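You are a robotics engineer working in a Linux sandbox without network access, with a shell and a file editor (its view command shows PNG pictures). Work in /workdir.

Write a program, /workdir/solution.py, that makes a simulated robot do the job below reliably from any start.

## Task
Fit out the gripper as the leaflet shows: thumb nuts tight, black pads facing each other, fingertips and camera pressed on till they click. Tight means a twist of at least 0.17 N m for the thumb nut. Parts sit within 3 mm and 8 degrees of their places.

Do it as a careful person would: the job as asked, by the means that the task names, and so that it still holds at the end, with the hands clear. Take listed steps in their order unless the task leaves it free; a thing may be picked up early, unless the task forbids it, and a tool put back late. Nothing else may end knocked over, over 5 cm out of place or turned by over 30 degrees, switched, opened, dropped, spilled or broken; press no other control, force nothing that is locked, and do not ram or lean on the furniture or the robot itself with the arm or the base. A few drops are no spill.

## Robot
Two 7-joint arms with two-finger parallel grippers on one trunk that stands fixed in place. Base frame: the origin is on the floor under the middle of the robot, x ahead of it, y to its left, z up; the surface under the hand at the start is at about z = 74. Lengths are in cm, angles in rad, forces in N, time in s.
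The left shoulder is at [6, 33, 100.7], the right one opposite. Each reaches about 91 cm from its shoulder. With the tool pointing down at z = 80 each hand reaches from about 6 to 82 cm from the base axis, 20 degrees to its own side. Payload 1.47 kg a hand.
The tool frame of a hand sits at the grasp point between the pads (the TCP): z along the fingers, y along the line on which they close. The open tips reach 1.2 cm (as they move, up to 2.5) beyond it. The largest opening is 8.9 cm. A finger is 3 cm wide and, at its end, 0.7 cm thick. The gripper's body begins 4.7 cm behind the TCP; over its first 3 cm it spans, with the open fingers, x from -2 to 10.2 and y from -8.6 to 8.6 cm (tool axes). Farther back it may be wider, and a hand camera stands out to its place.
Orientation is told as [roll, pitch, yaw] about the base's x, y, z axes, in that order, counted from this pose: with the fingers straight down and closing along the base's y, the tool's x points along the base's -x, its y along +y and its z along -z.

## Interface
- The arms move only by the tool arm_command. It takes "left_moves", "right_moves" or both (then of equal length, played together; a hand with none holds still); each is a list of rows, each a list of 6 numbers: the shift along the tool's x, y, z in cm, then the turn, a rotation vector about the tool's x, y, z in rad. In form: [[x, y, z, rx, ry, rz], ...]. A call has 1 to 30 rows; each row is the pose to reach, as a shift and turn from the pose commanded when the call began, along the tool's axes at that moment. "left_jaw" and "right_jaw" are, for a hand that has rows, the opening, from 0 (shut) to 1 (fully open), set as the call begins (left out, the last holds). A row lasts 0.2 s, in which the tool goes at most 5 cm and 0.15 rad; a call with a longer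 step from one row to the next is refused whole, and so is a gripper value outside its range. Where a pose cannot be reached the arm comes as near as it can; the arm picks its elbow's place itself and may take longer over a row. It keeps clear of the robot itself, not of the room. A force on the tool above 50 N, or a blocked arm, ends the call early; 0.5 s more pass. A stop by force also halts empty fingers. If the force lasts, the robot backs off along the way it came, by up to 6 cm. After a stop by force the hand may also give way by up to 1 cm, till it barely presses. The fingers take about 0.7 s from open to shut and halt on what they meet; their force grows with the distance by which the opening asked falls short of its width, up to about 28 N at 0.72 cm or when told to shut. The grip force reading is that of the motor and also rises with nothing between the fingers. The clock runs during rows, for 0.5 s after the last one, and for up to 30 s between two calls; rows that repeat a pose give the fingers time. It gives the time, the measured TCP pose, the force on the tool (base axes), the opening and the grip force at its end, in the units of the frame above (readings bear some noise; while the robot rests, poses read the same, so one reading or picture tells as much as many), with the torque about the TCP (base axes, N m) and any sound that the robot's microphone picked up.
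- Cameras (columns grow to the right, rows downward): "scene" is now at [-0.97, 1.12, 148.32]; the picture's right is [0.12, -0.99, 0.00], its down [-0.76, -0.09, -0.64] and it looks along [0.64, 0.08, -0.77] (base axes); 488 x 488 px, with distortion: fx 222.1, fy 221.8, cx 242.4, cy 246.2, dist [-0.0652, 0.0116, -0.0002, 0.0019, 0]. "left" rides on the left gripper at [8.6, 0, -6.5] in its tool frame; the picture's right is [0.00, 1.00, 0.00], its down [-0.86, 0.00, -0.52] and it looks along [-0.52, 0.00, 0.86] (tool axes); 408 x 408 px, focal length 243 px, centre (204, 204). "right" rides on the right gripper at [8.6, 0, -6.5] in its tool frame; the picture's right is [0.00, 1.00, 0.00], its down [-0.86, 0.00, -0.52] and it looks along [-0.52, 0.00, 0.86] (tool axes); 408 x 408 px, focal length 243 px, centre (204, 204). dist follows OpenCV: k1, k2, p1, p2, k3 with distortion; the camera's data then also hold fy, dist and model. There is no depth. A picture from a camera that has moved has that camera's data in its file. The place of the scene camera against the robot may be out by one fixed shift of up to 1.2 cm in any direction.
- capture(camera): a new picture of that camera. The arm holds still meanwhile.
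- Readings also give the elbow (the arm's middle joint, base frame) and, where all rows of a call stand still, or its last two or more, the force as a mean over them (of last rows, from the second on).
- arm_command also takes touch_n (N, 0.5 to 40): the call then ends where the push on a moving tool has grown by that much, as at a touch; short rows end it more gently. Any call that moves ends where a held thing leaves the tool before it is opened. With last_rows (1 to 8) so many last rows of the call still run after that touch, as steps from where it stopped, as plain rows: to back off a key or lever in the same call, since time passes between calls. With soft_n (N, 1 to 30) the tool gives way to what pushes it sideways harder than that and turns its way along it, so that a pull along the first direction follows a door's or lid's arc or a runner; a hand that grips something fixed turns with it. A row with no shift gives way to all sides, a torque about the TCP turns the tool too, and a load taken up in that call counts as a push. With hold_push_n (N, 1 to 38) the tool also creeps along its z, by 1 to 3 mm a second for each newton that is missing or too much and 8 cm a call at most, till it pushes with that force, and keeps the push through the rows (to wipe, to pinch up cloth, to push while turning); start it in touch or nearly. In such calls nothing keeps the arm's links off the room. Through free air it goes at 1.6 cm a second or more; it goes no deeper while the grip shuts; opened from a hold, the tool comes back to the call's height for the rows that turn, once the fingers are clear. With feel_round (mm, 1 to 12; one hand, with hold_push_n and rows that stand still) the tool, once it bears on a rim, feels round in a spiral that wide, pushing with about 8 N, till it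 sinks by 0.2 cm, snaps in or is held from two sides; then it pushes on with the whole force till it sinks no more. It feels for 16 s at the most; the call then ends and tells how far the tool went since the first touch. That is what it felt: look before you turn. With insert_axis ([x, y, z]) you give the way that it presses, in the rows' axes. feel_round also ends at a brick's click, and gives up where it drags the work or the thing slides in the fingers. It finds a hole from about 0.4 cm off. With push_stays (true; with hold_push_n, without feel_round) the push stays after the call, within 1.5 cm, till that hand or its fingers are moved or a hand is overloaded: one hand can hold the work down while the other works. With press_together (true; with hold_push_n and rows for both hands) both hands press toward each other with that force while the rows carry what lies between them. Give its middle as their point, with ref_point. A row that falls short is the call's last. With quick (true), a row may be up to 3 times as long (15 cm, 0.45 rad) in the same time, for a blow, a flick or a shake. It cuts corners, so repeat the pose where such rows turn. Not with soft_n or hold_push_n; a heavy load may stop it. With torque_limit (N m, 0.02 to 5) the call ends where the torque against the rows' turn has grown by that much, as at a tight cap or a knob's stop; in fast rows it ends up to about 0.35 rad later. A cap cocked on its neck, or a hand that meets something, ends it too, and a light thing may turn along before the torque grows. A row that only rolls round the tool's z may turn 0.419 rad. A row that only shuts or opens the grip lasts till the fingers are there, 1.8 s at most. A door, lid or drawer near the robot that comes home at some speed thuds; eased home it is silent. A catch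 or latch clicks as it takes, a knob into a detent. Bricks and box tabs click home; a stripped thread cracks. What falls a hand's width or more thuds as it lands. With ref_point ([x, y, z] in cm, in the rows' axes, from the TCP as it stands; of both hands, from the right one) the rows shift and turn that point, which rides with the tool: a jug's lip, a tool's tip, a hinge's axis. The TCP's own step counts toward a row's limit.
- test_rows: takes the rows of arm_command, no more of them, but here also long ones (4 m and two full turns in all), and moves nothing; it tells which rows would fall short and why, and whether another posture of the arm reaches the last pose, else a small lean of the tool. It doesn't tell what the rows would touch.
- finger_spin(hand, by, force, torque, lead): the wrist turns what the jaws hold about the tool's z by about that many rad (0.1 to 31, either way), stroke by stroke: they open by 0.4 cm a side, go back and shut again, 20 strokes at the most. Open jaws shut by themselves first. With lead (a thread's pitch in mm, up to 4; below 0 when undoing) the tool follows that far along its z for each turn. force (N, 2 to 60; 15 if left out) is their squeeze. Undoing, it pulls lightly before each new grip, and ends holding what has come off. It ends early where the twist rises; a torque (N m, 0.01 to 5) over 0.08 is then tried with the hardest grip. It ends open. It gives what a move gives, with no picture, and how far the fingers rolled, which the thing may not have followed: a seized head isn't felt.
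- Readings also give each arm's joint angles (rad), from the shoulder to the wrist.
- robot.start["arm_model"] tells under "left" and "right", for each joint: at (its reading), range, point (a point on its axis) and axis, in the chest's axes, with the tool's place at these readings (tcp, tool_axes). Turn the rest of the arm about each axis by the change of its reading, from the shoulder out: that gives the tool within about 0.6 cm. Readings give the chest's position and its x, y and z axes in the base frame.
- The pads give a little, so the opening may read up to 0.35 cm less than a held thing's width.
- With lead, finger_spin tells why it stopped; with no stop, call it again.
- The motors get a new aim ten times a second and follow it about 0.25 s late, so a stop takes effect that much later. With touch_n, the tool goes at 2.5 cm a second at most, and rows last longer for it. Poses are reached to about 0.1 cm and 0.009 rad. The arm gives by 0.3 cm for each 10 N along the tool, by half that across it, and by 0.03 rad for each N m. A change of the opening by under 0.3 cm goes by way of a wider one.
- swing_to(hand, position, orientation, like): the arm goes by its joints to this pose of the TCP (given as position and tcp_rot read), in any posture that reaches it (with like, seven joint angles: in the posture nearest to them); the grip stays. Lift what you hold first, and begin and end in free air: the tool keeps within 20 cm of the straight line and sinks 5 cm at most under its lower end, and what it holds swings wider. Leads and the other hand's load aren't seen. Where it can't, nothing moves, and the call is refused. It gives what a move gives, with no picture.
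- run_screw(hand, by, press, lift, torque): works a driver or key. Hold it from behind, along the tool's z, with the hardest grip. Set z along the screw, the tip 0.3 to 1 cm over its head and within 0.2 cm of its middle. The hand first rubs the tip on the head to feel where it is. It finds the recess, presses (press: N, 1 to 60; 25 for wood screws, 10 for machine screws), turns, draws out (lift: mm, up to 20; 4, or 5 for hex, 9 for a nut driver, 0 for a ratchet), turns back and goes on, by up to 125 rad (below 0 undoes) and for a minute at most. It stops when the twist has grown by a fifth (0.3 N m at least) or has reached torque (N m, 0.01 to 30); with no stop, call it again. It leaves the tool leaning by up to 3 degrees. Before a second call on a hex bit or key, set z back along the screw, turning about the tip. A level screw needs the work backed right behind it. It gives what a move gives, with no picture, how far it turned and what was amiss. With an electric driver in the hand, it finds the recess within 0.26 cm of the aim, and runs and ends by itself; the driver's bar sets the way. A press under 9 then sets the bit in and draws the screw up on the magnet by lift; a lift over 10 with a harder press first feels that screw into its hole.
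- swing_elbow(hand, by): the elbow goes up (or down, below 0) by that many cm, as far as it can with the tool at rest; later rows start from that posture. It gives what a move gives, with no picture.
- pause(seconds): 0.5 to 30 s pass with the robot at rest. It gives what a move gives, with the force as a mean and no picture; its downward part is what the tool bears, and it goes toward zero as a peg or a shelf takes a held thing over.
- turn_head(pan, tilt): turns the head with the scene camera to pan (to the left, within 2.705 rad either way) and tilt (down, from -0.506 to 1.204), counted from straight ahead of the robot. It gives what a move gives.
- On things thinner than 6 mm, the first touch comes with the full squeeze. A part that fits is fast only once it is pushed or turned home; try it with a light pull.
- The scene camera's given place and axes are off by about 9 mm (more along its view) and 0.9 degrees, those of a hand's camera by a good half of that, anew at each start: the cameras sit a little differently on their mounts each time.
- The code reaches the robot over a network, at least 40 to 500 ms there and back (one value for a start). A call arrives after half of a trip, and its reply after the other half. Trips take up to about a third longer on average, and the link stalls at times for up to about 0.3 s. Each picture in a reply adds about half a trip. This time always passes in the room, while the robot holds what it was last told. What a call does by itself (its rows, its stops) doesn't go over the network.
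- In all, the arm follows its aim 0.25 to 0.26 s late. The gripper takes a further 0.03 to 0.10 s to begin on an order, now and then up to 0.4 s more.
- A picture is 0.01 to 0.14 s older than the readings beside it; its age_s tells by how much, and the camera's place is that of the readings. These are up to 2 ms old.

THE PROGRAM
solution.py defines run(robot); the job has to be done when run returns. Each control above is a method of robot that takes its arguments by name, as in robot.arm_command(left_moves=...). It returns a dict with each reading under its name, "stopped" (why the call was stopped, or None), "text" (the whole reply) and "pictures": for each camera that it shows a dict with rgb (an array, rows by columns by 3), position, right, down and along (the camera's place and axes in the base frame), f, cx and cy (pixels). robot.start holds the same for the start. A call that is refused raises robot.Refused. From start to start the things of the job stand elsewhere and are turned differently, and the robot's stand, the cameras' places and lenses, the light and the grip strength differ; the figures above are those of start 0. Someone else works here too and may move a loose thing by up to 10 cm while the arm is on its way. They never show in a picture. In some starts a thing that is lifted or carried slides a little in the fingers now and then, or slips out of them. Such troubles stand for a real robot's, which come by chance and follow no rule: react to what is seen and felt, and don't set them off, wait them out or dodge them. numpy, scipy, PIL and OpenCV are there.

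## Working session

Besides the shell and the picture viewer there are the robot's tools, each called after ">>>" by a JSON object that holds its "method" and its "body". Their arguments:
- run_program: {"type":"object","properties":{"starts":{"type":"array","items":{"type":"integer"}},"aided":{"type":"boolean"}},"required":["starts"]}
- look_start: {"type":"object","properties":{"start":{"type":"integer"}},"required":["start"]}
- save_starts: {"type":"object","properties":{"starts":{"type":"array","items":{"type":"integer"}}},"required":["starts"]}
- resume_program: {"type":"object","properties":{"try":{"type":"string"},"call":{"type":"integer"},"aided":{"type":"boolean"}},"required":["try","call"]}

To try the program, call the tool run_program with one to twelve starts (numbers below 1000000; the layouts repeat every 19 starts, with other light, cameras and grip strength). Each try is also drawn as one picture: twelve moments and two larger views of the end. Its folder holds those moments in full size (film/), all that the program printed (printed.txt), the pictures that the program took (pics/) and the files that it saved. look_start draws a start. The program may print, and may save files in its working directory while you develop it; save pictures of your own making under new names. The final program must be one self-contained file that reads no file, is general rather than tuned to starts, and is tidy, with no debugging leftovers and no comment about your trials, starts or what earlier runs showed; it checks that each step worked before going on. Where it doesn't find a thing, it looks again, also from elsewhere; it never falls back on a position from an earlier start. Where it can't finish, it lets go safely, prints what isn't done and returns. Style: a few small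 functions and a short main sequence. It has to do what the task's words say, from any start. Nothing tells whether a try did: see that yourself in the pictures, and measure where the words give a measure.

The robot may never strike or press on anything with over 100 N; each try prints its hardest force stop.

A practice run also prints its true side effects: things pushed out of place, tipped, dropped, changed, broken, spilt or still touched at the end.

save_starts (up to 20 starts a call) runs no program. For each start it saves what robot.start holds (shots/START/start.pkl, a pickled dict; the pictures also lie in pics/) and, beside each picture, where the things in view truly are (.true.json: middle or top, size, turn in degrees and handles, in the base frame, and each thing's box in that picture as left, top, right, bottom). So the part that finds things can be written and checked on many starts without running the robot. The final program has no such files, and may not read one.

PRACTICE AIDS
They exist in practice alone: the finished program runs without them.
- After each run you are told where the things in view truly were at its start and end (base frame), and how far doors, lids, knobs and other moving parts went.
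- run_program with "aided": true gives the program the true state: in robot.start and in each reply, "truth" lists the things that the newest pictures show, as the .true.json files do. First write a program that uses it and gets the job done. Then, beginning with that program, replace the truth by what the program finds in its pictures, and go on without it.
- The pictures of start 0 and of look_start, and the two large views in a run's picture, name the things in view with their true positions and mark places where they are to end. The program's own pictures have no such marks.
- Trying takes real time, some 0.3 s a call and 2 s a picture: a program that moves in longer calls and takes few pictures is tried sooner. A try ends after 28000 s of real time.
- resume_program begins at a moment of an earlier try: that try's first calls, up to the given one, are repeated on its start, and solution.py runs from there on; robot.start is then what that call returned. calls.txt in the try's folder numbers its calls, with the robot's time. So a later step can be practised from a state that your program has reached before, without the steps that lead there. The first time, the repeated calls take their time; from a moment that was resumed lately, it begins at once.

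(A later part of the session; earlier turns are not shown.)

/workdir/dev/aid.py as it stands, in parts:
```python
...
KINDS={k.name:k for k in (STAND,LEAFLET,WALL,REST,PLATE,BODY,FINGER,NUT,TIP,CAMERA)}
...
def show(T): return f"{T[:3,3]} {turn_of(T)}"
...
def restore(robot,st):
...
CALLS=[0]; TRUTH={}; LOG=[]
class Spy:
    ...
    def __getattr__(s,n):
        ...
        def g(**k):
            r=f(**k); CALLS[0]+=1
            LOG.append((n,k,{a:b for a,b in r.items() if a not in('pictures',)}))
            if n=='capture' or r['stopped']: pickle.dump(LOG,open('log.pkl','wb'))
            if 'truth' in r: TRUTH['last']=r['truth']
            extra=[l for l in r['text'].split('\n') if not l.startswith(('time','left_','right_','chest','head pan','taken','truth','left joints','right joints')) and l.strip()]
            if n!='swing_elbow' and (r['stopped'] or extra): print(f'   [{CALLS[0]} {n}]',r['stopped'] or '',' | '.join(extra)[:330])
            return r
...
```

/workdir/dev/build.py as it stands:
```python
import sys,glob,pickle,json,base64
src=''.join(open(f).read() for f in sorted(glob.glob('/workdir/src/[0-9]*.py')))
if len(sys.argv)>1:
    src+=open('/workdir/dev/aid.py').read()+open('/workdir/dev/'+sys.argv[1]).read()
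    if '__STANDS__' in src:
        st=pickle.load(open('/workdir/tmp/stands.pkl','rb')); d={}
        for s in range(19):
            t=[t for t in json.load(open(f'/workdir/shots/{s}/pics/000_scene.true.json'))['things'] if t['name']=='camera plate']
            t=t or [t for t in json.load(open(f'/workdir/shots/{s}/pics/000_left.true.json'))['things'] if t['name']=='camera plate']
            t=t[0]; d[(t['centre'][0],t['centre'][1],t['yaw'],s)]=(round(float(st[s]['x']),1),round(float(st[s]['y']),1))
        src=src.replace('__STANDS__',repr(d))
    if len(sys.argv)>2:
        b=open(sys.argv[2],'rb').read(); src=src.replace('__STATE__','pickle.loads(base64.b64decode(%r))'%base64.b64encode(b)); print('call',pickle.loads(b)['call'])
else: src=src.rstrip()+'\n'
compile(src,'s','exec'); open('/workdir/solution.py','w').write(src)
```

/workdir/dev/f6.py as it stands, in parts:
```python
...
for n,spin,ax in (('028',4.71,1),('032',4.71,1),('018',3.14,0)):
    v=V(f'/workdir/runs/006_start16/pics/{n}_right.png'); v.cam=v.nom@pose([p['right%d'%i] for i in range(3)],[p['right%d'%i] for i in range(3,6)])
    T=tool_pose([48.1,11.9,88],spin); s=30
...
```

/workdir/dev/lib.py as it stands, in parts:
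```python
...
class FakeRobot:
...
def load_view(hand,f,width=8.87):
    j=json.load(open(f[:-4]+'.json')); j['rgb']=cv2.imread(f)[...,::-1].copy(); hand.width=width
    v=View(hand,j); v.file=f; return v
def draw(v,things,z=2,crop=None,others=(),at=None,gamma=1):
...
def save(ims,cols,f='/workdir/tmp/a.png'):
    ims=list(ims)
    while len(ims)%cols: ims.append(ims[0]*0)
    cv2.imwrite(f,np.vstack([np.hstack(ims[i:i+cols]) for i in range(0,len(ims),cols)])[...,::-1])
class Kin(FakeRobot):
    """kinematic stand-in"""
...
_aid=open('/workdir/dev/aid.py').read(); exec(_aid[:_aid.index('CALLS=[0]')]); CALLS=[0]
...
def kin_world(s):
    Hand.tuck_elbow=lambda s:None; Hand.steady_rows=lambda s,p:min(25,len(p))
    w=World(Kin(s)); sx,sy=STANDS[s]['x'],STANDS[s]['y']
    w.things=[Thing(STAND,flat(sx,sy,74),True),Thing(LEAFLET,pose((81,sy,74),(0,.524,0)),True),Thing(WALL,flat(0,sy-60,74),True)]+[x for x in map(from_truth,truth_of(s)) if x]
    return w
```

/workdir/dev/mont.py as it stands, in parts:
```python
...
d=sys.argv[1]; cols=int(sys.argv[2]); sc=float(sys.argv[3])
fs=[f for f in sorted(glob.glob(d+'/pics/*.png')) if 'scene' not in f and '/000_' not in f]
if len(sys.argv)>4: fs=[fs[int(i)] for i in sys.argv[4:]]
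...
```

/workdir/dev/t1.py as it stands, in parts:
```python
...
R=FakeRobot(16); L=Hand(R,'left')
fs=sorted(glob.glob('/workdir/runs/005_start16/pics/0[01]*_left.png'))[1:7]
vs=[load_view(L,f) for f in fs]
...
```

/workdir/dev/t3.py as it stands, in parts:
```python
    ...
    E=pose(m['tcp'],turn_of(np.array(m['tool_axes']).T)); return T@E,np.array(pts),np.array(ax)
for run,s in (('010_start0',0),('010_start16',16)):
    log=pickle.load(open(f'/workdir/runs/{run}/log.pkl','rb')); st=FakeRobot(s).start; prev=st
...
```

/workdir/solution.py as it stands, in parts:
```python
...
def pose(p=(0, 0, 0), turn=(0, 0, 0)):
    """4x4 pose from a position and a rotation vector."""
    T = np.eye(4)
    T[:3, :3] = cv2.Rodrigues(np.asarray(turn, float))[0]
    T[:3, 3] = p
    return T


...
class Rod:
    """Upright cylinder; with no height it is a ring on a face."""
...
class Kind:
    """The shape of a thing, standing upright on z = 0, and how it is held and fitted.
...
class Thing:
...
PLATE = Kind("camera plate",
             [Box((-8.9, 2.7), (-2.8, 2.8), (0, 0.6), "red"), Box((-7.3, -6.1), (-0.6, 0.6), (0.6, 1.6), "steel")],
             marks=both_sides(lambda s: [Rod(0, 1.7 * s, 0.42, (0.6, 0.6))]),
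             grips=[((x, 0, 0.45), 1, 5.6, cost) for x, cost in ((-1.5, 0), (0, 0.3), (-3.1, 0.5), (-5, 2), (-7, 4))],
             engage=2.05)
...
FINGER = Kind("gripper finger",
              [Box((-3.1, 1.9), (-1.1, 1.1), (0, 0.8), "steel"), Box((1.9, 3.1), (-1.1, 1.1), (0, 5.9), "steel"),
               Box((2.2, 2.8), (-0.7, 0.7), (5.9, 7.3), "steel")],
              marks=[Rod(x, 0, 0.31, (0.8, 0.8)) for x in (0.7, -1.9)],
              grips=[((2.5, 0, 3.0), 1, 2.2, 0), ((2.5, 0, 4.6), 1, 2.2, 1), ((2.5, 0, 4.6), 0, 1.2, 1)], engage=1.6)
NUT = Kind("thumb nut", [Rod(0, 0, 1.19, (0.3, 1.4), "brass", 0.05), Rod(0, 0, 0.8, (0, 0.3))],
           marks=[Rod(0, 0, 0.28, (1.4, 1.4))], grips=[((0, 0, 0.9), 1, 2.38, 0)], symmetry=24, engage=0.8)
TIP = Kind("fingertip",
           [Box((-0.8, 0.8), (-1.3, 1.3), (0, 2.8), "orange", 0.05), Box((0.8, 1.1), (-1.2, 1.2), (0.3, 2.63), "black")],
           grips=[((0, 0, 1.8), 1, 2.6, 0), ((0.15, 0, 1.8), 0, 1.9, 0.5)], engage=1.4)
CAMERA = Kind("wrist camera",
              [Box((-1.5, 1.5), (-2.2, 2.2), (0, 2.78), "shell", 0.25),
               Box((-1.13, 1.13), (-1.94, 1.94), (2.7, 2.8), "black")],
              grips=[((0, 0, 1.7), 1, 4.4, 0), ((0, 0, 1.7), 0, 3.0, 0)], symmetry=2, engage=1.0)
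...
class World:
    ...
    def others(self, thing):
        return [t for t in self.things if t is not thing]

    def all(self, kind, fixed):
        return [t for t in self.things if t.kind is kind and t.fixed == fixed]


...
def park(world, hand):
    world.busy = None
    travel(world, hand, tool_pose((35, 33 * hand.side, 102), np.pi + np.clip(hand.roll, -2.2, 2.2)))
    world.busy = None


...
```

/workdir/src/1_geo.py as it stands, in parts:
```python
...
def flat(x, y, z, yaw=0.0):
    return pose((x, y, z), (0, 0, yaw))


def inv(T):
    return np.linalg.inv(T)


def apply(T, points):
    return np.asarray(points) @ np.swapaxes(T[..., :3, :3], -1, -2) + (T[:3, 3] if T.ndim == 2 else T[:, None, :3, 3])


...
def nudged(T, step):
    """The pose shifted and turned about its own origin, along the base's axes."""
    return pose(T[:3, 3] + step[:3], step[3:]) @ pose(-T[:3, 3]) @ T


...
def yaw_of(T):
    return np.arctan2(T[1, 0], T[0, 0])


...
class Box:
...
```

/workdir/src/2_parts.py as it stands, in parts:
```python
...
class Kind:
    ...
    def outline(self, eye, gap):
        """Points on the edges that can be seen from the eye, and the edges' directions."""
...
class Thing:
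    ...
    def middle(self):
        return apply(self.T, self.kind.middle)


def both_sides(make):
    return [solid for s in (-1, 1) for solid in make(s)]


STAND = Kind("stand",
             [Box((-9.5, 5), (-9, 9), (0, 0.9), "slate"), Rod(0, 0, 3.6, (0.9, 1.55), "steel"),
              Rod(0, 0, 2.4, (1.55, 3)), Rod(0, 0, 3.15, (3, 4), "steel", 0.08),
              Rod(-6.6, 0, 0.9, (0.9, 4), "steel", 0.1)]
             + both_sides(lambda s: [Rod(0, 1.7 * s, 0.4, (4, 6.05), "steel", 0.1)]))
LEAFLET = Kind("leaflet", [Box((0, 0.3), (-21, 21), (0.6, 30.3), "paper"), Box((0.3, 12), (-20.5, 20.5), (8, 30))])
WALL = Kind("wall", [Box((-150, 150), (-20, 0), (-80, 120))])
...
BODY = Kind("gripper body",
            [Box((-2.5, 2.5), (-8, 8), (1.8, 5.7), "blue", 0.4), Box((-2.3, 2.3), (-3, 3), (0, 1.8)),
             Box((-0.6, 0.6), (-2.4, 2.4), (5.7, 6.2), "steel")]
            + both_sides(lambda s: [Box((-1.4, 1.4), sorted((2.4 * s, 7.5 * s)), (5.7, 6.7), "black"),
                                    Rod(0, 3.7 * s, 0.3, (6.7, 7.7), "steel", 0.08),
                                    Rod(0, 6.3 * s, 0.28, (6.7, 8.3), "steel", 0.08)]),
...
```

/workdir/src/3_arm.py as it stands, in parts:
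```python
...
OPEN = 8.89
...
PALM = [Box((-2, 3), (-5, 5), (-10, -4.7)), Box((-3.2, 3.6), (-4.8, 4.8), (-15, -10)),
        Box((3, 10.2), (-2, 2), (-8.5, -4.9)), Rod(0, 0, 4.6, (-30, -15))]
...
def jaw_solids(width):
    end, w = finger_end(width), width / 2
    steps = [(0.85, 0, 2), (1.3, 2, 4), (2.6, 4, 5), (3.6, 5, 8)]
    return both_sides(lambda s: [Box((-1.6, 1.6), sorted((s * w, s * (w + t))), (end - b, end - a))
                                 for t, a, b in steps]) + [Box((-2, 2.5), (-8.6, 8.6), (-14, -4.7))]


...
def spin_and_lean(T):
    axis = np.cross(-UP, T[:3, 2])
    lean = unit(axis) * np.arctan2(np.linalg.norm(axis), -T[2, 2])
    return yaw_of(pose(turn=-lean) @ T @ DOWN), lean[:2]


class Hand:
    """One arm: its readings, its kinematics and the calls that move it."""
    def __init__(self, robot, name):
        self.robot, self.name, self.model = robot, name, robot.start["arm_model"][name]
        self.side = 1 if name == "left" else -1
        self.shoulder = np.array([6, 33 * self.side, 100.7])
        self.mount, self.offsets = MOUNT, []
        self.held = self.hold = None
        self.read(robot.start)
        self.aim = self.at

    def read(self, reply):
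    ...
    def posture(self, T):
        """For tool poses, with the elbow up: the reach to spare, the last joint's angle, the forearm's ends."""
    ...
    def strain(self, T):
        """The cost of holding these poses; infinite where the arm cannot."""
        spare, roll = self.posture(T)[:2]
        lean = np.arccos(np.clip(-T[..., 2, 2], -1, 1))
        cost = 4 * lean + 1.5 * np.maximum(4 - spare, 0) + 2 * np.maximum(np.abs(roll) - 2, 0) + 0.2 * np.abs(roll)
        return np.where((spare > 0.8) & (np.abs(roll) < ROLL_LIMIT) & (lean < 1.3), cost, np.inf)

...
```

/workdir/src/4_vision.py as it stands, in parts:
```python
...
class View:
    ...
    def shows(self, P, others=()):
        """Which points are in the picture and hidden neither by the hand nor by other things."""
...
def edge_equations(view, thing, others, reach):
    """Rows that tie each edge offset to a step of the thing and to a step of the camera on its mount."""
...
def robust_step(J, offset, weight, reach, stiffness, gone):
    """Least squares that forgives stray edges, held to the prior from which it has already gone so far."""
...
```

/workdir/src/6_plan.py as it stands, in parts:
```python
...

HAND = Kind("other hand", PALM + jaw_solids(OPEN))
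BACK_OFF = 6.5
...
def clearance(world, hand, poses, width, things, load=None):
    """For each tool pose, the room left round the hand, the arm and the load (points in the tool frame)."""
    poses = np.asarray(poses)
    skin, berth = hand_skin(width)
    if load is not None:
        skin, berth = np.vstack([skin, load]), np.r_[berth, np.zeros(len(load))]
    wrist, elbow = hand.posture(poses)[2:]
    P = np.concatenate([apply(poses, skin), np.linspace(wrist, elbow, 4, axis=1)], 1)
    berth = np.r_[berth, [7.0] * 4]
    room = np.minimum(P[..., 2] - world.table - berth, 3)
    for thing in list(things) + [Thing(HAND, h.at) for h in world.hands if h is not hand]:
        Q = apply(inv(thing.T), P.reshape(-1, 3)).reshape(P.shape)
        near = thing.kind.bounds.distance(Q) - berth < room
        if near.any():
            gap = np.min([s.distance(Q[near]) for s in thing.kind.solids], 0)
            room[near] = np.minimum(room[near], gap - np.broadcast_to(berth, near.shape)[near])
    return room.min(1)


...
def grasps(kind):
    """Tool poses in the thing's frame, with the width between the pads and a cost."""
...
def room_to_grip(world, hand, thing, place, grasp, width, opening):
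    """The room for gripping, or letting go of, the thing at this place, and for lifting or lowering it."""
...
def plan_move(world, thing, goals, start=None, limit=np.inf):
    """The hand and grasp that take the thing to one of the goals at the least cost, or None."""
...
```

```bash
cd /workdir/dev && cat >> lib.py <<'EOF'
exec([l for l in _aid.split('\n') if l.startswith('def describe')][0])
def load_state(f):
    s=int(f.split('start')[1].split('/')[0])%19; return restore(Kin(s),pickle.load(open(f,'rb')))
EOF
cat > t5.py <<'EOF'
from lib import *
w=load_state('/workdir/runs/012_start16/state_done_late114.pkl'); S=w.things[0].T
for h,p in zip(w.hands,((35,33,102),(35,-33,102))): print(h.at[:3,3])
body=w.all(BODY,False)[0]; G,W,C=grasps(BODY); h=w.hands[0]
for P in (body.T,S@flat(0,0,4.6)):
  for i in range(len(G)):
    if G[i][2,2]<-.99 and C[i]<.6:
        T=P@G[i]; print(G[i][:3,3],h.strain(T),h.posture(T)[:2],room_to_grip(w,h,body,P,G[i],5,6.8),[(t.kind.name,clearance(w,h,[T],6.8,[t]).round(2)) for t in w.things if clearance(w,h,[T],6.8,[t])<1])
EOF
python3 t5.py | cut -c1-250
```

```text
[ 42.96  17.24 101.64]
[ 41.67 -20.16 105.25]
[0.    0.    4.972] 2.0382663091981987 (np.float64(9.4517716092585), np.float64(-2.744297553059606)) 0.8099999999999946 [('gripper body', array([0.71]))]
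[0.    0.    5.372] 2.0382662378255274 (np.float64(9.428738057490314), np.float64(-2.744297520617483)) 0.8399999999999914 [('gripper body', array([0.74]))]
[0.    0.    4.972] 0.08027071257310267 (np.float64(9.4517716092585), np.float64(0.3972951005301873)) 0.8099999999999946 [('gripper body', array([0.71]))]
[0.    0.    5.372] 0.08027071906152729 (np.float64(9.428738057490314), np.float64(0.39729513297231034)) 0.8399999999999914 [('gripper body', array([0.74]))]
[0.    0.    4.972] 0.9237811675691384 (np.float64(3.5326829156948705), np.float64(-1.0932615019903489)) 0.8099999999999915 []
[0.    0.    5.372] 1.0000270943963039 (np.float64(3.4818520383054548), np.float64(-1.093259555705558)) 0.8399999999999843 []
[0.    0.    4.972] 1.211457400689846 (np.float64(3.5326829156948705), np.float64(2.0483311515994442)) 0.8099999999999915 []
[0.    0.    5.372] 1.28770799860051 (np.float64(3.4818520383054548), np.float64(2.0483330978842353)) 0.8399999999999843 []
```

```bash
cd /workdir/src && python3 - <<'EOF'
s=open('6_plan.py').read()
s=s.replace('HAND = Kind("other hand", PALM + jaw_solids(OPEN))','PARKED = Kind("parked hand", [Rod(0, 0, 10.5, (-2, 45))])')
s=s.replace("[Thing(HAND, h.at) for h in world.hands if h is not hand]","[Thing(PARKED, pose(h.home)) for h in world.hands if h is not hand]")
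open('6_plan.py','w').write(s)
s=open('3_arm.py').read()
s=s.replace("        self.shoulder = np.array([6, 33 * self.side, 100.7])\n","        self.shoulder, self.home = np.array([6, 33 * self.side, 100.7]), (35, 33 * self.side, 102)\n")
open('3_arm.py','w').write(s)
s=open('7_job.py').read()
s=s.replace("(35, 33 * hand.side, 102)","hand.home")
open('7_job.py','w').write(s)
EOF
cd ../dev; cat > t6.py <<'EOF'
from lib import *
def goals_for(S):
    B=S@flat(0,0,4.6); F=[B@flat(0,4.4*s,6.7,-s*np.pi/2) for s in(1,-1)]
    return [(PLATE,[S@flat(0,0,4)]),(BODY,B@BODY.twins)]+[(FINGER,[f]) for f in F]+[(NUT,B@flat(0,6.3*s,7.5)@NUT.twins) for s in(1,-1)]+[(TIP,[f@flat(2.5,0,5.9)]) for f in F]+[(CAMERA,S@flat(-6.7,0,4.6)@CAMERA.twins)]
if __name__=='__main__':
  for s in map(int,sys.argv[1:]):
    w=kin_world(s); S=w.things[0].T; out=[]; t0=time.time()
    for t in w.things:
        if t.kind is PLATE and t.T[2,3]>74.05: t.T[2,3]=max(t.T[2,3],75.4)
    for kind,goals in goals_for(S):
        ps=[(plan_move(w,t,goals),t) for t in w.all(kind,False)]
        if not ps: out.append('-'); continue
        p,t=min(ps,key=lambda p:p[0].cost if p[0] else 99)
        if p: out.append(f"{kind.name.split()[-1][:3]} {p.hand.name[0]}{p.cost:.0f}({np.degrees(np.linalg.norm(spin_and_lean(p.start@p.grasp)[1])):.0f})"); w.busy=p.hand
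        else: out.append(kind.name.split()[-1][:3]+' NONE')
        t.T=goals[0]; t.fixed=True
    print(s,' '.join(out),round(time.time()-t0),flush=True)
EOF
(python3 t6.py 0 1 2 3 4 5 6 7 8 9 > ../tmp/o1 &  python3 t6.py 10 11 12 13 14 15 16 17 18 > ../tmp/o2; wait); cat ../tmp/o1 ../tmp/o2; cd ..; python3 dev/build.py e5.py runs/012_start16/state_done_late114.pkl; sed -i 's/^    plate=w.all(PLATE,False)\[0\]; put.*$//' solution.py
```

```text
0 pla l3(0) bod l1(0) fin r13(30) fin r7(20) nut l2(0) nut r5(10) fin l2(0) fin l1(0) cam l3(0) 7
1 pla l3(0) bod l2(0) fin l4(20) fin l4(10) nut l2(0) nut r5(10) fin l2(0) fin l8(20) cam l3(0) 6
2 pla l14(30) bod l5(20) fin l4(10) fin r10(20) nut l4(10) nut r6(20) fin l6(10) fin NONE cam l3(0) 9
3 pla l6(0) bod l1(0) fin r7(20) fin r6(20) nut l2(0) nut NONE fin r9(20) fin NONE cam r3(0) 17
4 pla l3(0) bod l1(0) fin l4(20) fin r7(20) nut l2(0) nut l1(0) fin l1(0) fin l8(20) cam l3(0) 5
5 pla l6(0) bod l1(0) fin l3(10) fin l4(10) nut l1(0) nut r4(10) fin l2(0) fin l0(0) cam NONE 9
6 pla l3(0) bod l1(0) fin l1(0) fin l1(0) nut l6(20) nut r6(20) fin l6(20) fin r9(20) cam r3(0) 6
7 pla l3(0) bod l1(0) fin l1(0) fin l6(10) nut l1(0) nut r4(10) fin l1(0) fin l7(0) cam r6(0) 13
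8 pla l4(0) bod l10(30) fin r10(20) fin r6(20) nut l4(10) nut r7(20) fin r8(20) fin r8(20) cam l5(0) 19
9 pla l3(0) bod l3(10) fin r5(20) fin r5(10) nut l5(10) nut r5(10) fin l4(10) fin NONE cam l3(0) 23
10 pla l3(0) bod l1(0) fin r4(10) fin r2(10) nut l2(0) nut r2(0) fin l4(10) fin r5(10) cam r3(0) 4
11 pla l6(0) bod l1(0) fin l1(0) fin r7(20) nut l2(0) nut l1(0) fin r8(30) fin NONE cam r5(0) 19
12 pla l2(0) bod l1(0) fin r6(20) fin r4(20) nut r13(30) nut r8(30) fin l2(0) fin l3(10) cam r3(0) 8
13 pla l3(0) bod l0(0) fin l1(0) fin l1(0) nut l1(0) nut l3(10) fin l1(0) fin NONE cam r7(10) 5
14 pla l3(0) bod NONE fin r8(30) fin r7(20) nut l4(0) nut r6(20) fin l5(10) fin NONE cam l4(0) 7
15 pla l3(0) bod l1(0) fin l4(20) fin r7(30) nut l5(10) nut l4(10) fin l2(0) fin l8(20) cam l3(0) 12
16 pla l7(0) bod l1(0) fin r4(10) fin r2(10) nut r6(10) nut r5(20) fin r4(10) fin r6(10) cam r3(0) 18
17 pla l3(0) bod l1(0) fin l1(0) fin l5(10) nut l1(0) nut r4(10) fin l3(0) fin NONE cam r5(10) 4
18 pla l2(0) bod l0(0) fin r4(10) fin NONE nut l5(0) nut r5(10) fin l3(0) fin l4(10) cam r5(0) 10
call 114
```

>>> {"method": "resume_program", "body": {"try": "012_start16", "call": 114, "aided": true}}

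```text
start 16: the program ran to its end; ended at 281 s after 91 calls; force stops 0; side effects: none; picture: runs/013_start16/film.png
truly, at the start (base frame, cm): camera plate middle [51.1, 20.2, 74.8], turned -178.0 degrees; gripper body middle [68.9, 30.3, 78.1], turned -160.0 degrees; gripper finger middle [71.6, -13.0, 77.6], turned 95.0 degrees; gripper finger middle [57.3, -29.8, 77.6], turned -76.0 degrees; thumb nut middle [56.0, 6.6, 74.7], turned 111.0 degrees; fingertip middle [46.8, -24.1, 75.4], turned 157.0 degrees; thumb nut middle [64.7, -13.5, 74.7], turned -42.0 degrees; fingertip middle [52.9, -7.4, 75.4], turned 24.0 degrees; wrist camera middle [44.7, -12.2, 75.4], turned -38.0 degrees; plate rest middle [58.8, 18.5, 74.7], turned -90.0 degrees
truly, at the end (base frame, cm): camera plate middle [63.8, 1.5, 78.8], turned -90.0 degrees; gripper body middle [66.8, 1.5, 82.8], turned 90.0 degrees; gripper finger middle [66.8, 5.9, 89.0], turned 92.0 degrees; gripper finger middle [66.9, -2.3, 89.6], turned -92.0 degrees; thumb nut middle [56.0, 6.6, 74.7], turned 111.0 degrees; fingertip middle [46.8, -24.1, 75.4], turned 157.0 degrees; thumb nut middle [64.7, -13.5, 74.7], turned -42.0 degrees; fingertip middle [52.9, -7.4, 75.4], turned 24.0 degrees; wrist camera middle [44.7, -12.2, 75.4], turned -38.0 degrees; gripper leaflet middle [90.7, 1.0, 87.3], turned -90.0 degrees; plate rest middle [58.8, 18.5, 74.7], turned -90.0 degrees
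n row 6 (right hand): the force on the tool changed by as much as was asked; the commanded pose now lies on the row's line, as far along as the tool got
   down: part-goal [0.025 0.138 1.095] [-0.003 -0.001  0.002] F [-1.  -1.5 -1. ] Tq [-0.09, 0.03, 0.0] w 1.22 t 223.3
   [173 arm_command]  the right tool went since the first touch: [0.0, 0.12, -0.04]
   felt: part-goal [0.015 0.269 0.05 ] [-0.005 -0.015  0.032] F [-0.9 -3.1  7.6] Tq [-0.15, -0.09, -0.01] w 1.22 t 241.1
   fit#8 gripper finger q=0.93 d=[-0.049 -0.003 -0.003] [-0.001  0.01  -0.004]
   seen [-0.288 -0.025  0.079] [ 0.005 -0.006  0.029]
   fit#9 gripper finger q=0.84 d=[ 0.067 -0.208  0.107] [-0.013  0.005 -0.005]
   after [-0.082  0.041  0.19 ] [-0.001 -0.019  0.023]
== state done_nger180 call 180
gripper finger cost 2.7 right w2.2 o4.0 G[2.325 0.    3.991] pick -76/10 place -90/11 0.0
   fit#10 gripper finger q=0.83 d=[ 0.036 -0.011 -0.006] [ 0.003  0.001 -0.001]
   width 2.21 2.2 [-1.   0.2  0.1] 28.4
   fit#11 gripper finger q=0.80 d=[-0.002 -0.064 -0.106] [0.004 0.004 0.   ]
   hover err [-0.027  0.031  0.609] [ 0.001 -0.006  0.001]
   fit#12 gripper finger q=0.78 d=[-0.006  0.354 -0.16 ] [0.059 0.005 0.013]
   hover err [ 0.372  0.032 -0.186] [ 0.006 -0.057  0.015]
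== state hover_nger196 call 196
   [197 arm_command] stopped in row 5 (right hand): the force on the tool changed by as much as was asked; the commanded pose now lies on the row's line, as far along as the tool got stopped in row 5 (right hand): the force on the tool changed by as much as was asked; the commanded pose now lies on the row's line, as far along as the tool got
   down: part-goal [ 0.009 -0.035  1.421] [0.003 0.004 0.005] F [-0.3  0.3 -0.7] Tq [-0.03, 0.02, 0.0] w 2.21 t 269.3
   [198 arm_command] stopped in row 2 (right hand): it sank and bears again, or is held from two sides; the commanded pose is now the measured one the right tool went since the first touch: [0.04, 0.36, -0.86] | stopped in row 2 (right hand): it sank and bears again, or is held from two sides; the commanded pose is now the measured one
   felt: part-goal [0.006 0.434 0.177] [ 0.009  0.009 -0.012] F [0.  1.  0.9] Tq [0.07, 0.01, 0.0] w 2.21 t 275.9
   fit#13 gripper finger q=0.11 d=[-0.008  0.017  0.057] [ 0.003 -0.007  0.002]
   seen [0.465 0.008 0.224] [ 0.003 -0.012 -0.008]
   fit#14 gripper finger q=0.42 d=[ 0.081 -0.189 -0.15 ] [ 0.016 -0.01  -0.007]
   after [ 0.274 -0.077  0.079] [-0.007 -0.029 -0.015]
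== state done_nger205 call 205
```

```bash
cd /workdir/dev && python3 - <<'EOF'
s=open('aid.py').read()
s=s.replace("""            if n!='swing_elbow' and (r['stopped'] or extra): print(f'   [{CALLS[0]} {n}]',r['stopped'] or '',' | '.join(extra)[:330])""",
"""            txt=' | '.join(extra).replace("the commanded pose now lies on the row's line, as far along as the tool got",'').replace('the force on the tool changed by as much as was asked','touch').replace('the commanded pose is now the measured one','').replace('stopped in ','')
            if r['stopped'] or extra: print(f'   [{CALLS[0]} {n[:6]}]',txt[:260] or r['stopped'])""")
open('aid.py','w').write(s)
EOF
cat > fv.py <<'EOF'
# fv.py RUN zoom crop cols idx... : draw fits
from lib import *
run='/workdir/runs/'+sys.argv[1]; F=pickle.load(open(run+'/fits.pkl','rb')); z=float(sys.argv[2]); crop=int(sys.argv[3]); cols=int(sys.argv[4]); ims=[]
files=sorted(f for f in glob.glob(run+'/pics/*.png') if '/000_' not in f); VL=pickle.load(open(run+'/views.pkl','rb')); byc={v['call']:f for v,f in zip(VL,files)}
R=FakeRobot(0)
def view_of(rec):
    c,h,cam,tool,w=rec; v=load_view(Hand(R,h),byc[c],w); v.camera,v.tool,v.eye,v.inward=cam,tool,cam[:3,3],inv(cam); return v
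if __name__=='__main__':
  for a in sys.argv[5:]:
    raw=a.endswith('r'); f=F[int(a.rstrip('r'))]
    for rec in f['views'][-2:]:
        v=view_of(rec); t=Thing(KINDS[f['kind']],f['T']); oth=[Thing(KINDS[k],T) for k,T in f['others']]
        im=draw(v,[] if raw else [t]+[o for o in oth if np.linalg.norm(o.middle-t.middle)<9 and o.kind is not WALL and os.environ.get('ALL')],z,crop,oth+[t],at=t.middle,gamma=.8); cv2.putText(im,f"{a} c{rec[0]} q{f['q']:.2f}",(4,14),0,.5,(255,255,0),1); ims.append(im)
  save(ims,cols)
EOF
grep -v "^   \[.*stopped in row.*force on the tool changed" ../runs/013_start16/printed.txt | head -24 | cut -c1-220; python3 fv.py 013_start16 2.2 520 3 7 8 9 11 12 14
```

```text
gripper body cost 2.5 left w5.0 o6.8 G[0.    0.7   4.972] pick -160/0 place 90/0 0.1
   fit#0 gripper body q=0.73 d=[-0.032 -0.05  -0.041] [-0.003 -0.001 -0.003]
   width 5.0 5.0 [-1.7 -0.6  1.3] 27.7
   fit#1 gripper body q=0.66 d=[ 0.036 -0.027 -0.078] [-0.004  0.004 -0.001]
   hover err [0.088 0.162 0.846] [ 0.    -0.001  0.002]
   fit#2 gripper body q=0.66 d=[-0.002  0.001  0.   ] [ 0.  0. -0.]
   hover err [-0.016 -0.061 -0.06 ] [ 0.    -0.001  0.002]
== state hover_body136 call 136
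   down: part-goal [-0.026 -0.037  0.02 ] [-0.001  0.    -0.008] F [-0.4  0.  -4.9] Tq [0.04, 0.0, 0.03] w 5.0 t 182.3
   press: part-goal [-0.037 -0.032  0.001] [-0.002  0.006 -0.008] F [-0.2  0.  -4.1] Tq [-0.03, 0.08, 0.02] w 5.0 t 183.9
   fit#3 gripper body q=0.67 d=[-0.004  0.001 -0.005] [0.    0.001 0.   ]
   seen [-0.021 -0.051 -0.018] [-0.001  0.007 -0.006]
   fit#4 gripper body q=0.72 d=[-0.066  0.131 -0.084] [0.019 0.012 0.003]
   after [-0.087  0.08  -0.103] [ 0.018  0.019 -0.004]
== state done_body145 call 145
gripper finger cost 4.5 right w1.2 o3.0 G[ 2.5   -0.863  5.465] pick -176/10 place 180/9 0.1
   fit#5 gripper finger q=0.89 d=[ 0.028 -0.002  0.009] [ 0.002 -0.002  0.   ]
   width 1.22 1.2 [-0.9 -0.4 -0.1] 28.1
   fit#6 gripper finger q=0.92 d=[-0.059  0.026 -0.006] [ 0.007  0.003 -0.   ]
   hover err [ 0.087 -0.127  0.839] [-0.009  0.008  0.003]
   fit#7 gripper finger q=0.92 d=[-0.004  0.003 -0.016] [ 0.001 -0.001 -0.   ]
   hover err [ 0.009 -0.014 -0.019] [ 0.001  0.    -0.006]
== state hover_nger171 call 171
   down: part-goal [0.025 0.138 1.095] [-0.003 -0.001  0.002] F [-1.  -1.5 -1. ] Tq [-0.09, 0.03, 0.0] w 1.22 t 223.3
```

View /workdir/tmp/a.png

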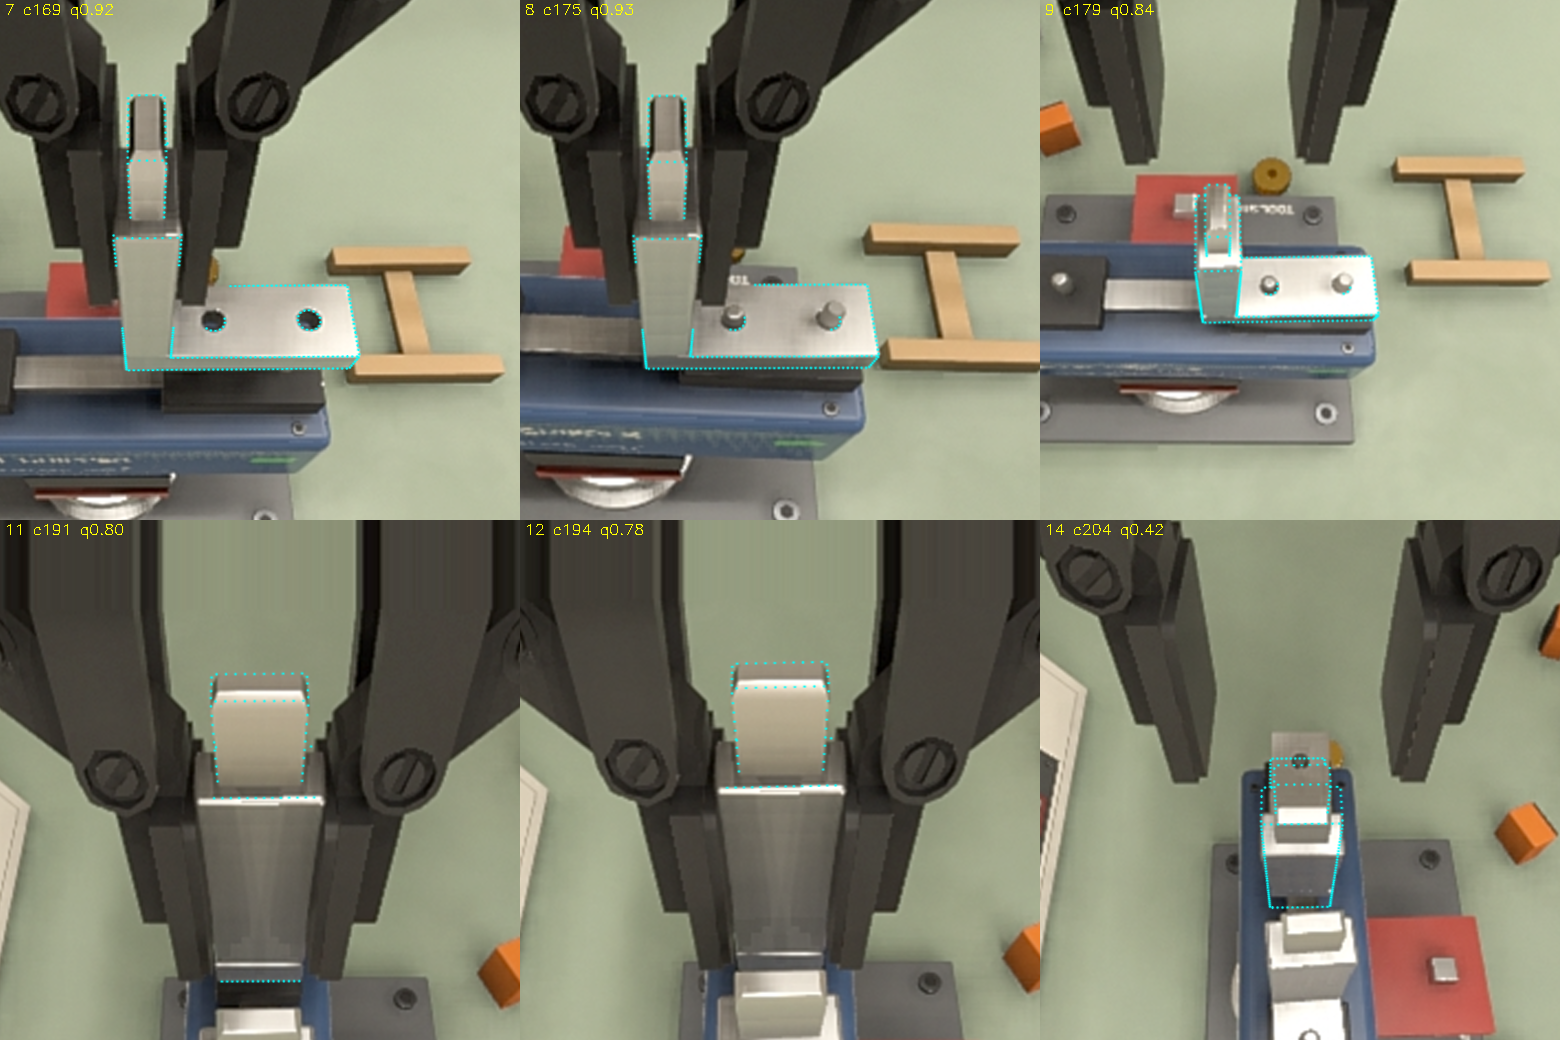

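```bash
cd /workdir/dev && python3 fv.py 012_start16 3 780 2 3 4 && cp ../tmp/a.png ../tmp/b.png && python3 fv.py 013_start16 2.2 780 2 2 4 && python3 -c "
import cv2,numpy as np
cv2.imwrite('/workdir/tmp/a.png',np.vstack([cv2.imread('/workdir/tmp/b.png'),cv2.imread('/workdir/tmp/a.png')]))"
```

```text
(no output)
```

View /workdir/tmp/a.png

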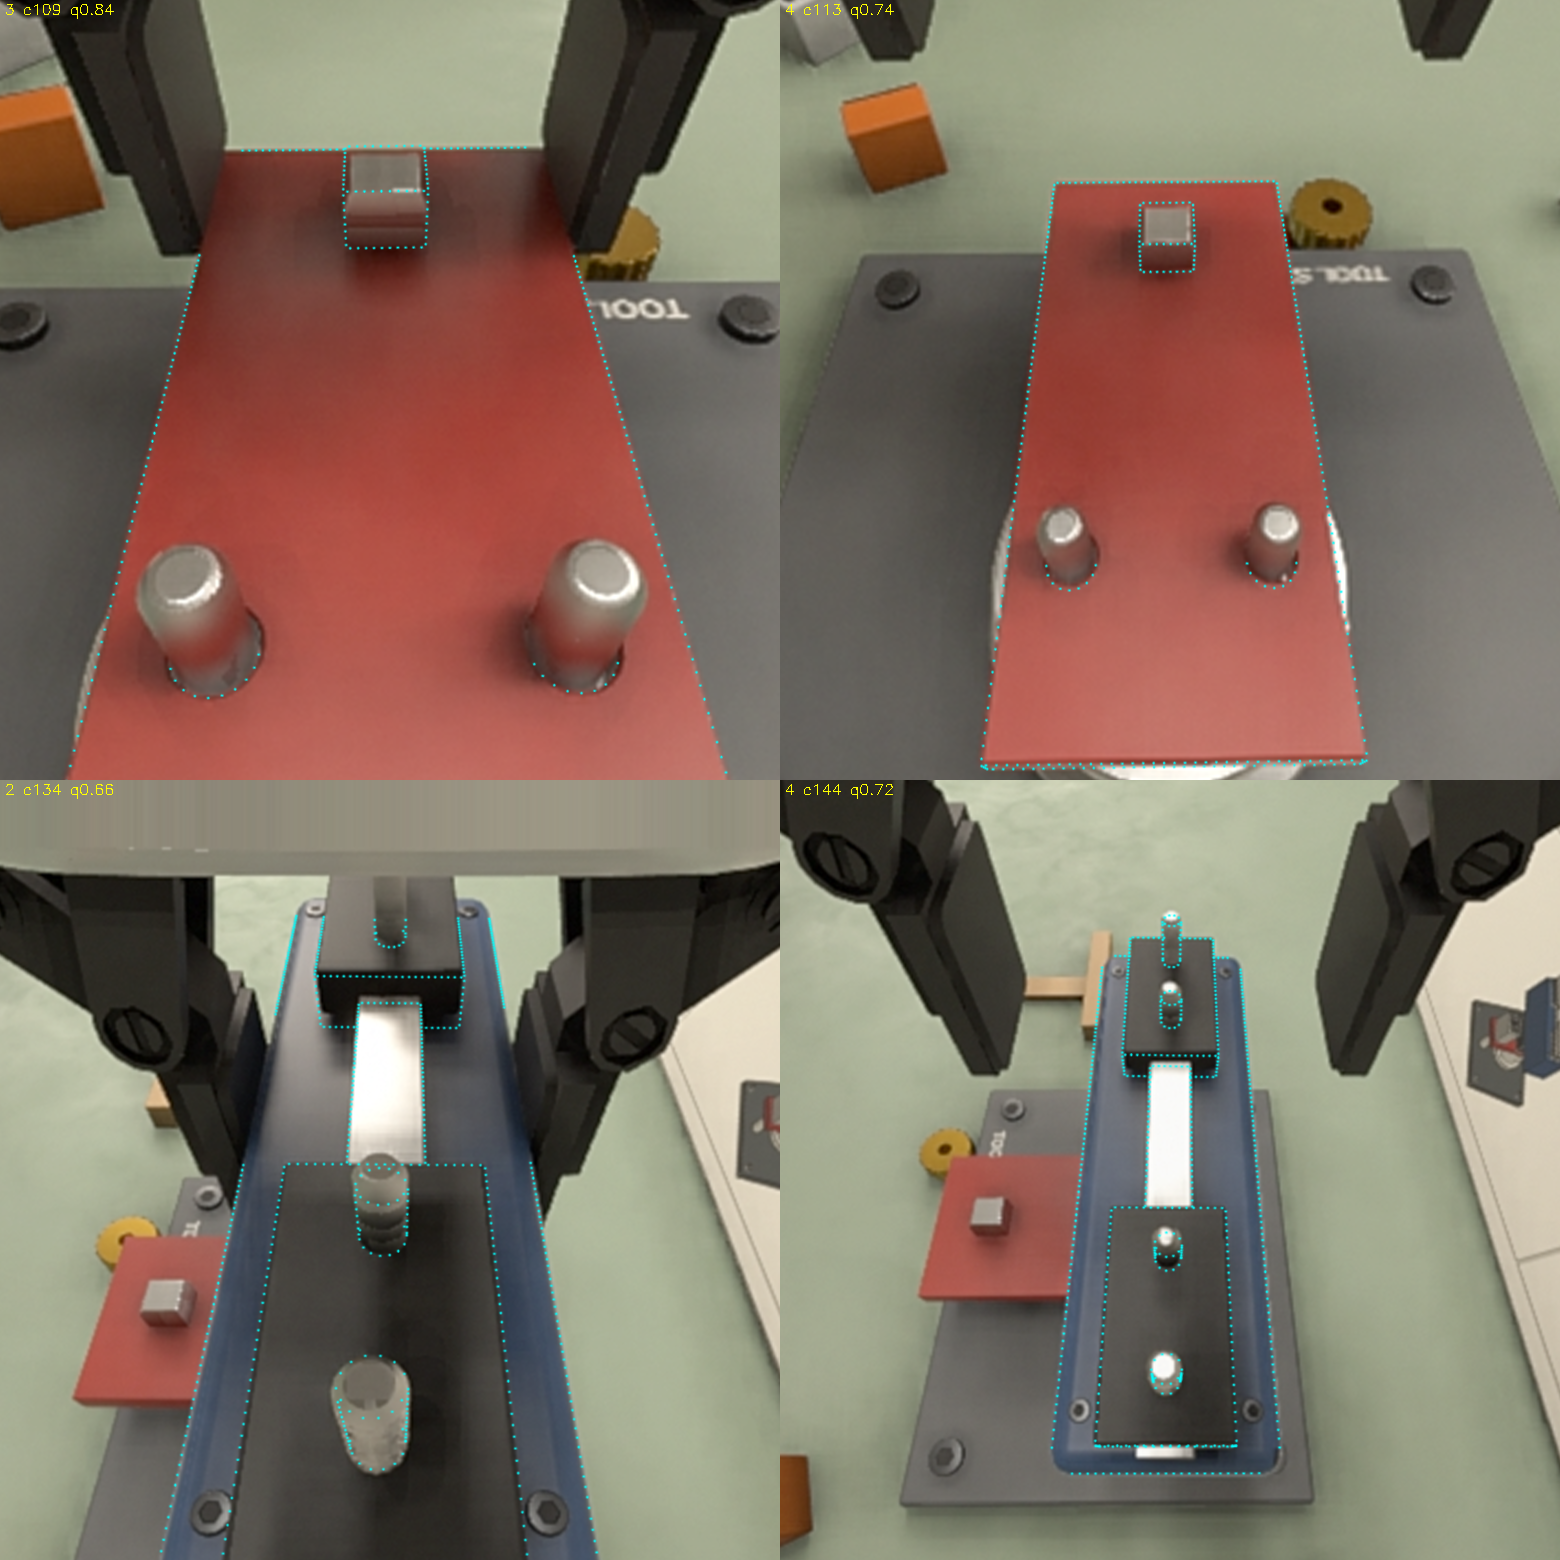

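```bash
cd /workdir/dev && cat > shape.py <<'EOF'
from lib import *
from scipy.spatial import cKDTree
def run_views(run,w,widths=None):
    out=[]
    for f in sorted(glob.glob(f'/workdir/runs/{run}/pics/*.png')):
        if '/000_' in f or 'scene' in f: continue
        out.append(load_view(w.hands[0 if 'left' in f else 1],f))
    return out
def refine(make,par,groups,prior=0.08,reaches=(2.5,2,1.5,1.5,1.5),fixed=()):
    """groups: [thing, views, spread, others]"""
    names=[n for n in par if n not in fixed]; p0=dict(par); ng=len(groups); gone=np.zeros(len(names)+6*ng)
    st=np.diag(np.r_[[prior]*len(names),np.concatenate([g[2] for g in groups])]**-2.)
    for reach in reaches:
        K=make(**par); Ks=[make(**{**par,n:par[n]+1e-3}) for n in names]; rows=[]
        for gi,(t,vs,sp,oth) in enumerate(groups):
            t.kind=K
            for v in vs:
                P,uv,nrm=v.outline(t,oth)
                if len(P)<8: continue
                Jt,_,off,wt=edge_equations(v,t,oth,reach); eye=apply(inv(t.T),v.eye); L=apply(inv(t.T),P); gap=max(0.12,4*np.linalg.norm(t.middle-v.eye)/v.f)
                J=np.zeros((len(P),len(gone))); J[:,len(names)+6*gi:len(names)+6*gi+6]=Jt
                for c,K2 in enumerate(Ks):
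                    Q=K2.outline(eye,gap)[0]; d,i=cKDTree(Q).query(L); dv=(Q[i]-L)*(d<5e-3)[:,None]
                    J[:,c]=((dv@t.T[:3,:3].T)*Jt[:,:3]).sum(1)/1e-3
                rows.append((J,off,wt))
        J,off,wt=map(np.concatenate,zip(*rows)); step=robust_step(J,off,wt,reach,st,gone); gone+=step
        for n,d in zip(names,step): par[n]+=d
        for gi,g in enumerate(groups): g[0].T=nudged(g[0].T,step[len(names)+6*gi:][:6])
    e=off-J@step; w=4*wt/(1+(e/.325)**2)**2; sd=np.sqrt(np.diag(np.linalg.inv(J.T@(J*w[:,None])+st)))
    print('n',len(e),'views',len(rows),'med',np.median(np.abs(e[wt>.5])).round(3),'inl',np.mean(np.abs(e)<.7).round(2),' '.join(f'{n}={par[n]:.3f}({s*1000:.0f})' for n,s in zip(names,sd)))
    return par
def plate(x0,x1,w,t,b,r,hy,sx,sh,sz,sb): return Kind('p',[Box((x0,x1),(-w,w),(0,t),'red',b),Box((sx-sh,sx+sh),(-sh,sh),(t-.3,sz),'steel',sb)],marks=both_sides(lambda s:[Rod(0,hy*s,r,(t,t))]))
def body(hx,hy,z0,z1,b,cx,c0,c1,cz,cb,dy,dr,dz,sy,sr,sz,pb,rx,rz): return Kind('b',[Box((-hx,hx),(-hy,hy),(z0,z1),'blue',b),Box((-2.3,2.3),(-3,3),(0,z0)),Box((-rx,rx),(-3,3),(5,rz),'steel')]+both_sides(lambda s:[Box((-cx,cx),sorted((c0*s,c1*s)),(5.3,cz),'black',cb),Rod(0,dy*s,dr,(6.3,dz),'steel',pb),Rod(0,sy*s,sr,(6.3,sz),'steel',pb)]))
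def finger(x0,hy,fz,u0,u1,uz,b,tx,thx,thy,tz,tb,h1,h2,r): return Kind('f',[Box((x0,u0+.3),(-hy,hy),(0,fz),'steel',b),Box((u0,u1),(-hy,hy),(0,uz),'steel',b),Box((tx-thx,tx+thx),(-thy,thy),(uz-.3,tz),'steel',tb)],marks=[Rod(x,0,r,(fz,fz)) for x in(h1,h2)])
def nut(r,z0,z1,b,hr): return Kind('n',[Rod(0,0,r,(z0,z1),'brass',b),Rod(0,0,.7,(0,z0))],marks=[Rod(0,0,hr,(z1,z1))])
def tip(hx,hy,z,b,px,py,p0,p1): return Kind('t',[Box((-hx,hx),(-hy,hy),(0,z),'orange',b),Box((hx,px),(-py,py),(p0,p1),'black')])
def cam(hx,hy,z,b,gx,gy,gz): return Kind('c',[Box((-hx,hx),(-hy,hy),(0,z),'shell',b),Box((-gx,gx),(-gy,gy),(z-.1,gz),'black')])
def stand(x0,x1,hy,z,r1,z1,r2,z2,z3,b,px,pr,pz,qy,qr,qz,qb): return Kind('s',[Box((x0,x1),(-hy,hy),(0,z),'slate'),Rod(0,0,r1,(z,z1),'steel'),Rod(0,0,2.4,(z1,z2)),Rod(0,0,r2,(z2,z3),'steel',b),Rod(px,0,pr,(z,pz),'steel',.1)]+both_sides(lambda s:[Rod(0,qy*s,qr,(z3,qz),'steel',qb)]))
MAKE={PLATE:(plate,dict(x0=-8.9,x1=2.7,w=2.8,t=.6,b=.05,r=.45,hy=1.7,sx=-6.7,sh=.6,sz=1.6,sb=.1)),
BODY:(body,dict(hx=2.5,hy=8,z0=1.8,z1=5.7,b=.4,cx=1.4,c0=2.4,c1=7.5,cz=6.7,cb=.06,dy=3.7,dr=.3,dz=7.7,sy=6.3,sr=.3,sz=8.3,pb=.12,rx=.6,rz=6.2)),
FINGER:(finger,dict(x0=-3.1,hy=1.1,fz=.8,u0=1.9,u1=3.1,uz=5.9,b=.05,tx=2.5,thx=.3,thy=.7,tz=7.3,tb=.1,h1=.7,h2=-1.9,r=.33)),
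NUT:(nut,dict(r=1.19,z0=.3,z1=1.4,b=.05,hr=.28)),TIP:(tip,dict(hx=.8,hy=1.3,z=2.8,b=.05,px=1.1,py=1.2,p0=.3,p1=2.63)),CAMERA:(cam,dict(hx=1.5,hy=2.2,z=2.78,b=.25,gx=1.13,gy=1.94,gz=2.8)),
STAND:(stand,dict(x0=-9.5,x1=5,hy=9,z=.9,r1=3.6,z1=1.55,r2=3.15,z2=3,z3=4,b=.08,px=-6.6,pr=.9,pz=4,qy=1.7,qr=.4,qz=6.05,qb=.12))}
if __name__=='__main__':
    w=load_state('/workdir/runs/010_start16/state_survey.pkl'); views=run_views('005_start16',w)+run_views('006_start16',w)+run_views('010_start16',w)
    for t in w.things: t.T[2,3]=74.0 if t.kind is not LEAFLET else t.T[2,3]
    for kind in [KINDS[n] for n in KINDS if n.split()[-1] in sys.argv[1:]]:
        groups=[]
        for t in [t for t in w.things if t.kind is kind]:
            vs=[v for v in views if np.linalg.norm(v.eye-t.middle)<27 and v.shows(t.middle[None])[0]]
            t.T=flat(*t.T[:3,3],yaw_of(t.T)); groups.append([Thing(kind,t.T.copy()),vs,(.5,.5,.001,1e-4,1e-4,.1),w.others(t)])
        print(kind.name); refine(*MAKE[kind],groups,fixed=('hy',) if kind is PLATE else ()); print([show(g[0].T) for g in groups])
EOF
(python3 shape.py stand plate nut camera > ../tmp/o1 & python3 shape.py body finger fingertip > ../tmp/o2; wait); cat ../tmp/o1 ../tmp/o2
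```

```text
stand
n 9571 views 23 med 0.238 inl 0.81 x0=-9.484(3) x1=4.977(3) hy=8.985(2) z=0.931(3) r1=3.598(2) z1=1.587(8) r2=3.160(4) z2=3.018(13) z3=4.007(6) b=0.097(17) px=-6.618(4) pr=0.896(3) pz=4.003(7) qy=1.703(4) qr=0.393(3) qz=6.151(10) qb=0.281(19)
['[66.816  1.507 74.   ] [-0.  0. -0.]']
camera plate
n 1674 views 9 med 0.28 inl 0.8 x0=-8.792(11) x1=2.801(10) w=2.797(4) t=0.684(6) b=-0.020(16) r=0.403(5) sx=-6.623(11) sh=0.551(12) sz=1.624(18) sb=0.073(45)
['[51.208 17.211 74.   ] [ 0.     0.    -1.542]']
thumb nut
n 1613 views 40 med 0.302 inl 0.79 r=1.198(3) z0=0.459(10) z1=1.412(5) b=0.085(13) hr=0.282(4)
['[56.028  6.602 74.   ] [ 0.    -0.     1.937]', '[ 64.68  -13.548  74.   ] [ 0.    -0.    -0.733]']
wrist camera
n 2093 views 18 med 0.258 inl 0.87 hx=1.507(2) hy=2.209(4) z=2.933(4) b=0.304(11) gx=1.131(2) gy=1.929(2) gz=2.856(3)
['[ 44.727 -12.18   74.   ] [-0.    -0.     0.912]']
gripper body
n 1836 views 7 med 0.201 inl 0.86 hx=2.457(5) hy=7.962(9) z0=1.743(14) z1=5.700(14) b=0.399(29) cx=1.393(7) c0=2.418(8) c1=7.493(9) cz=6.699(8) cb=0.054(28) dy=3.715(9) dr=0.306(8) dz=7.699(16) sy=6.325(7) sr=0.279(6) sz=8.363(14) pb=0.169(34) rx=0.630(5) rz=6.191(6)
['[68.88  30.285 74.   ] [ 0.    0.   -1.22]']
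gripper finger
n 3159 views 22 med 0.229 inl 0.83 x0=-3.116(33) hy=1.099(3) fz=0.788(4) u0=1.937(33) u1=3.081(33) uz=5.861(7) b=0.019(10) tx=2.488(33) thx=0.278(6) thy=0.695(7) tz=7.310(10) tb=0.056(25) h1=0.709(33) h2=-1.900(33) r=0.303(4)
['[ 71.643 -13.049  74.   ] [ 0.    -0.    -1.488]', '[ 57.285 -29.75   74.   ] [-0.    -0.     1.813]']
fingertip
n 3339 views 39 med 0.344 inl 0.68 hx=0.798(2) hy=1.264(3) z=2.784(4) b=0.028(10) px=1.044(4) py=1.165(3) p0=0.393(11) p1=2.761(6)
['[ 46.695 -23.985  74.   ] [ 0.     0.    -0.404]', '[52.976 -7.374 74.   ] [-0.     0.    -2.726]']
```

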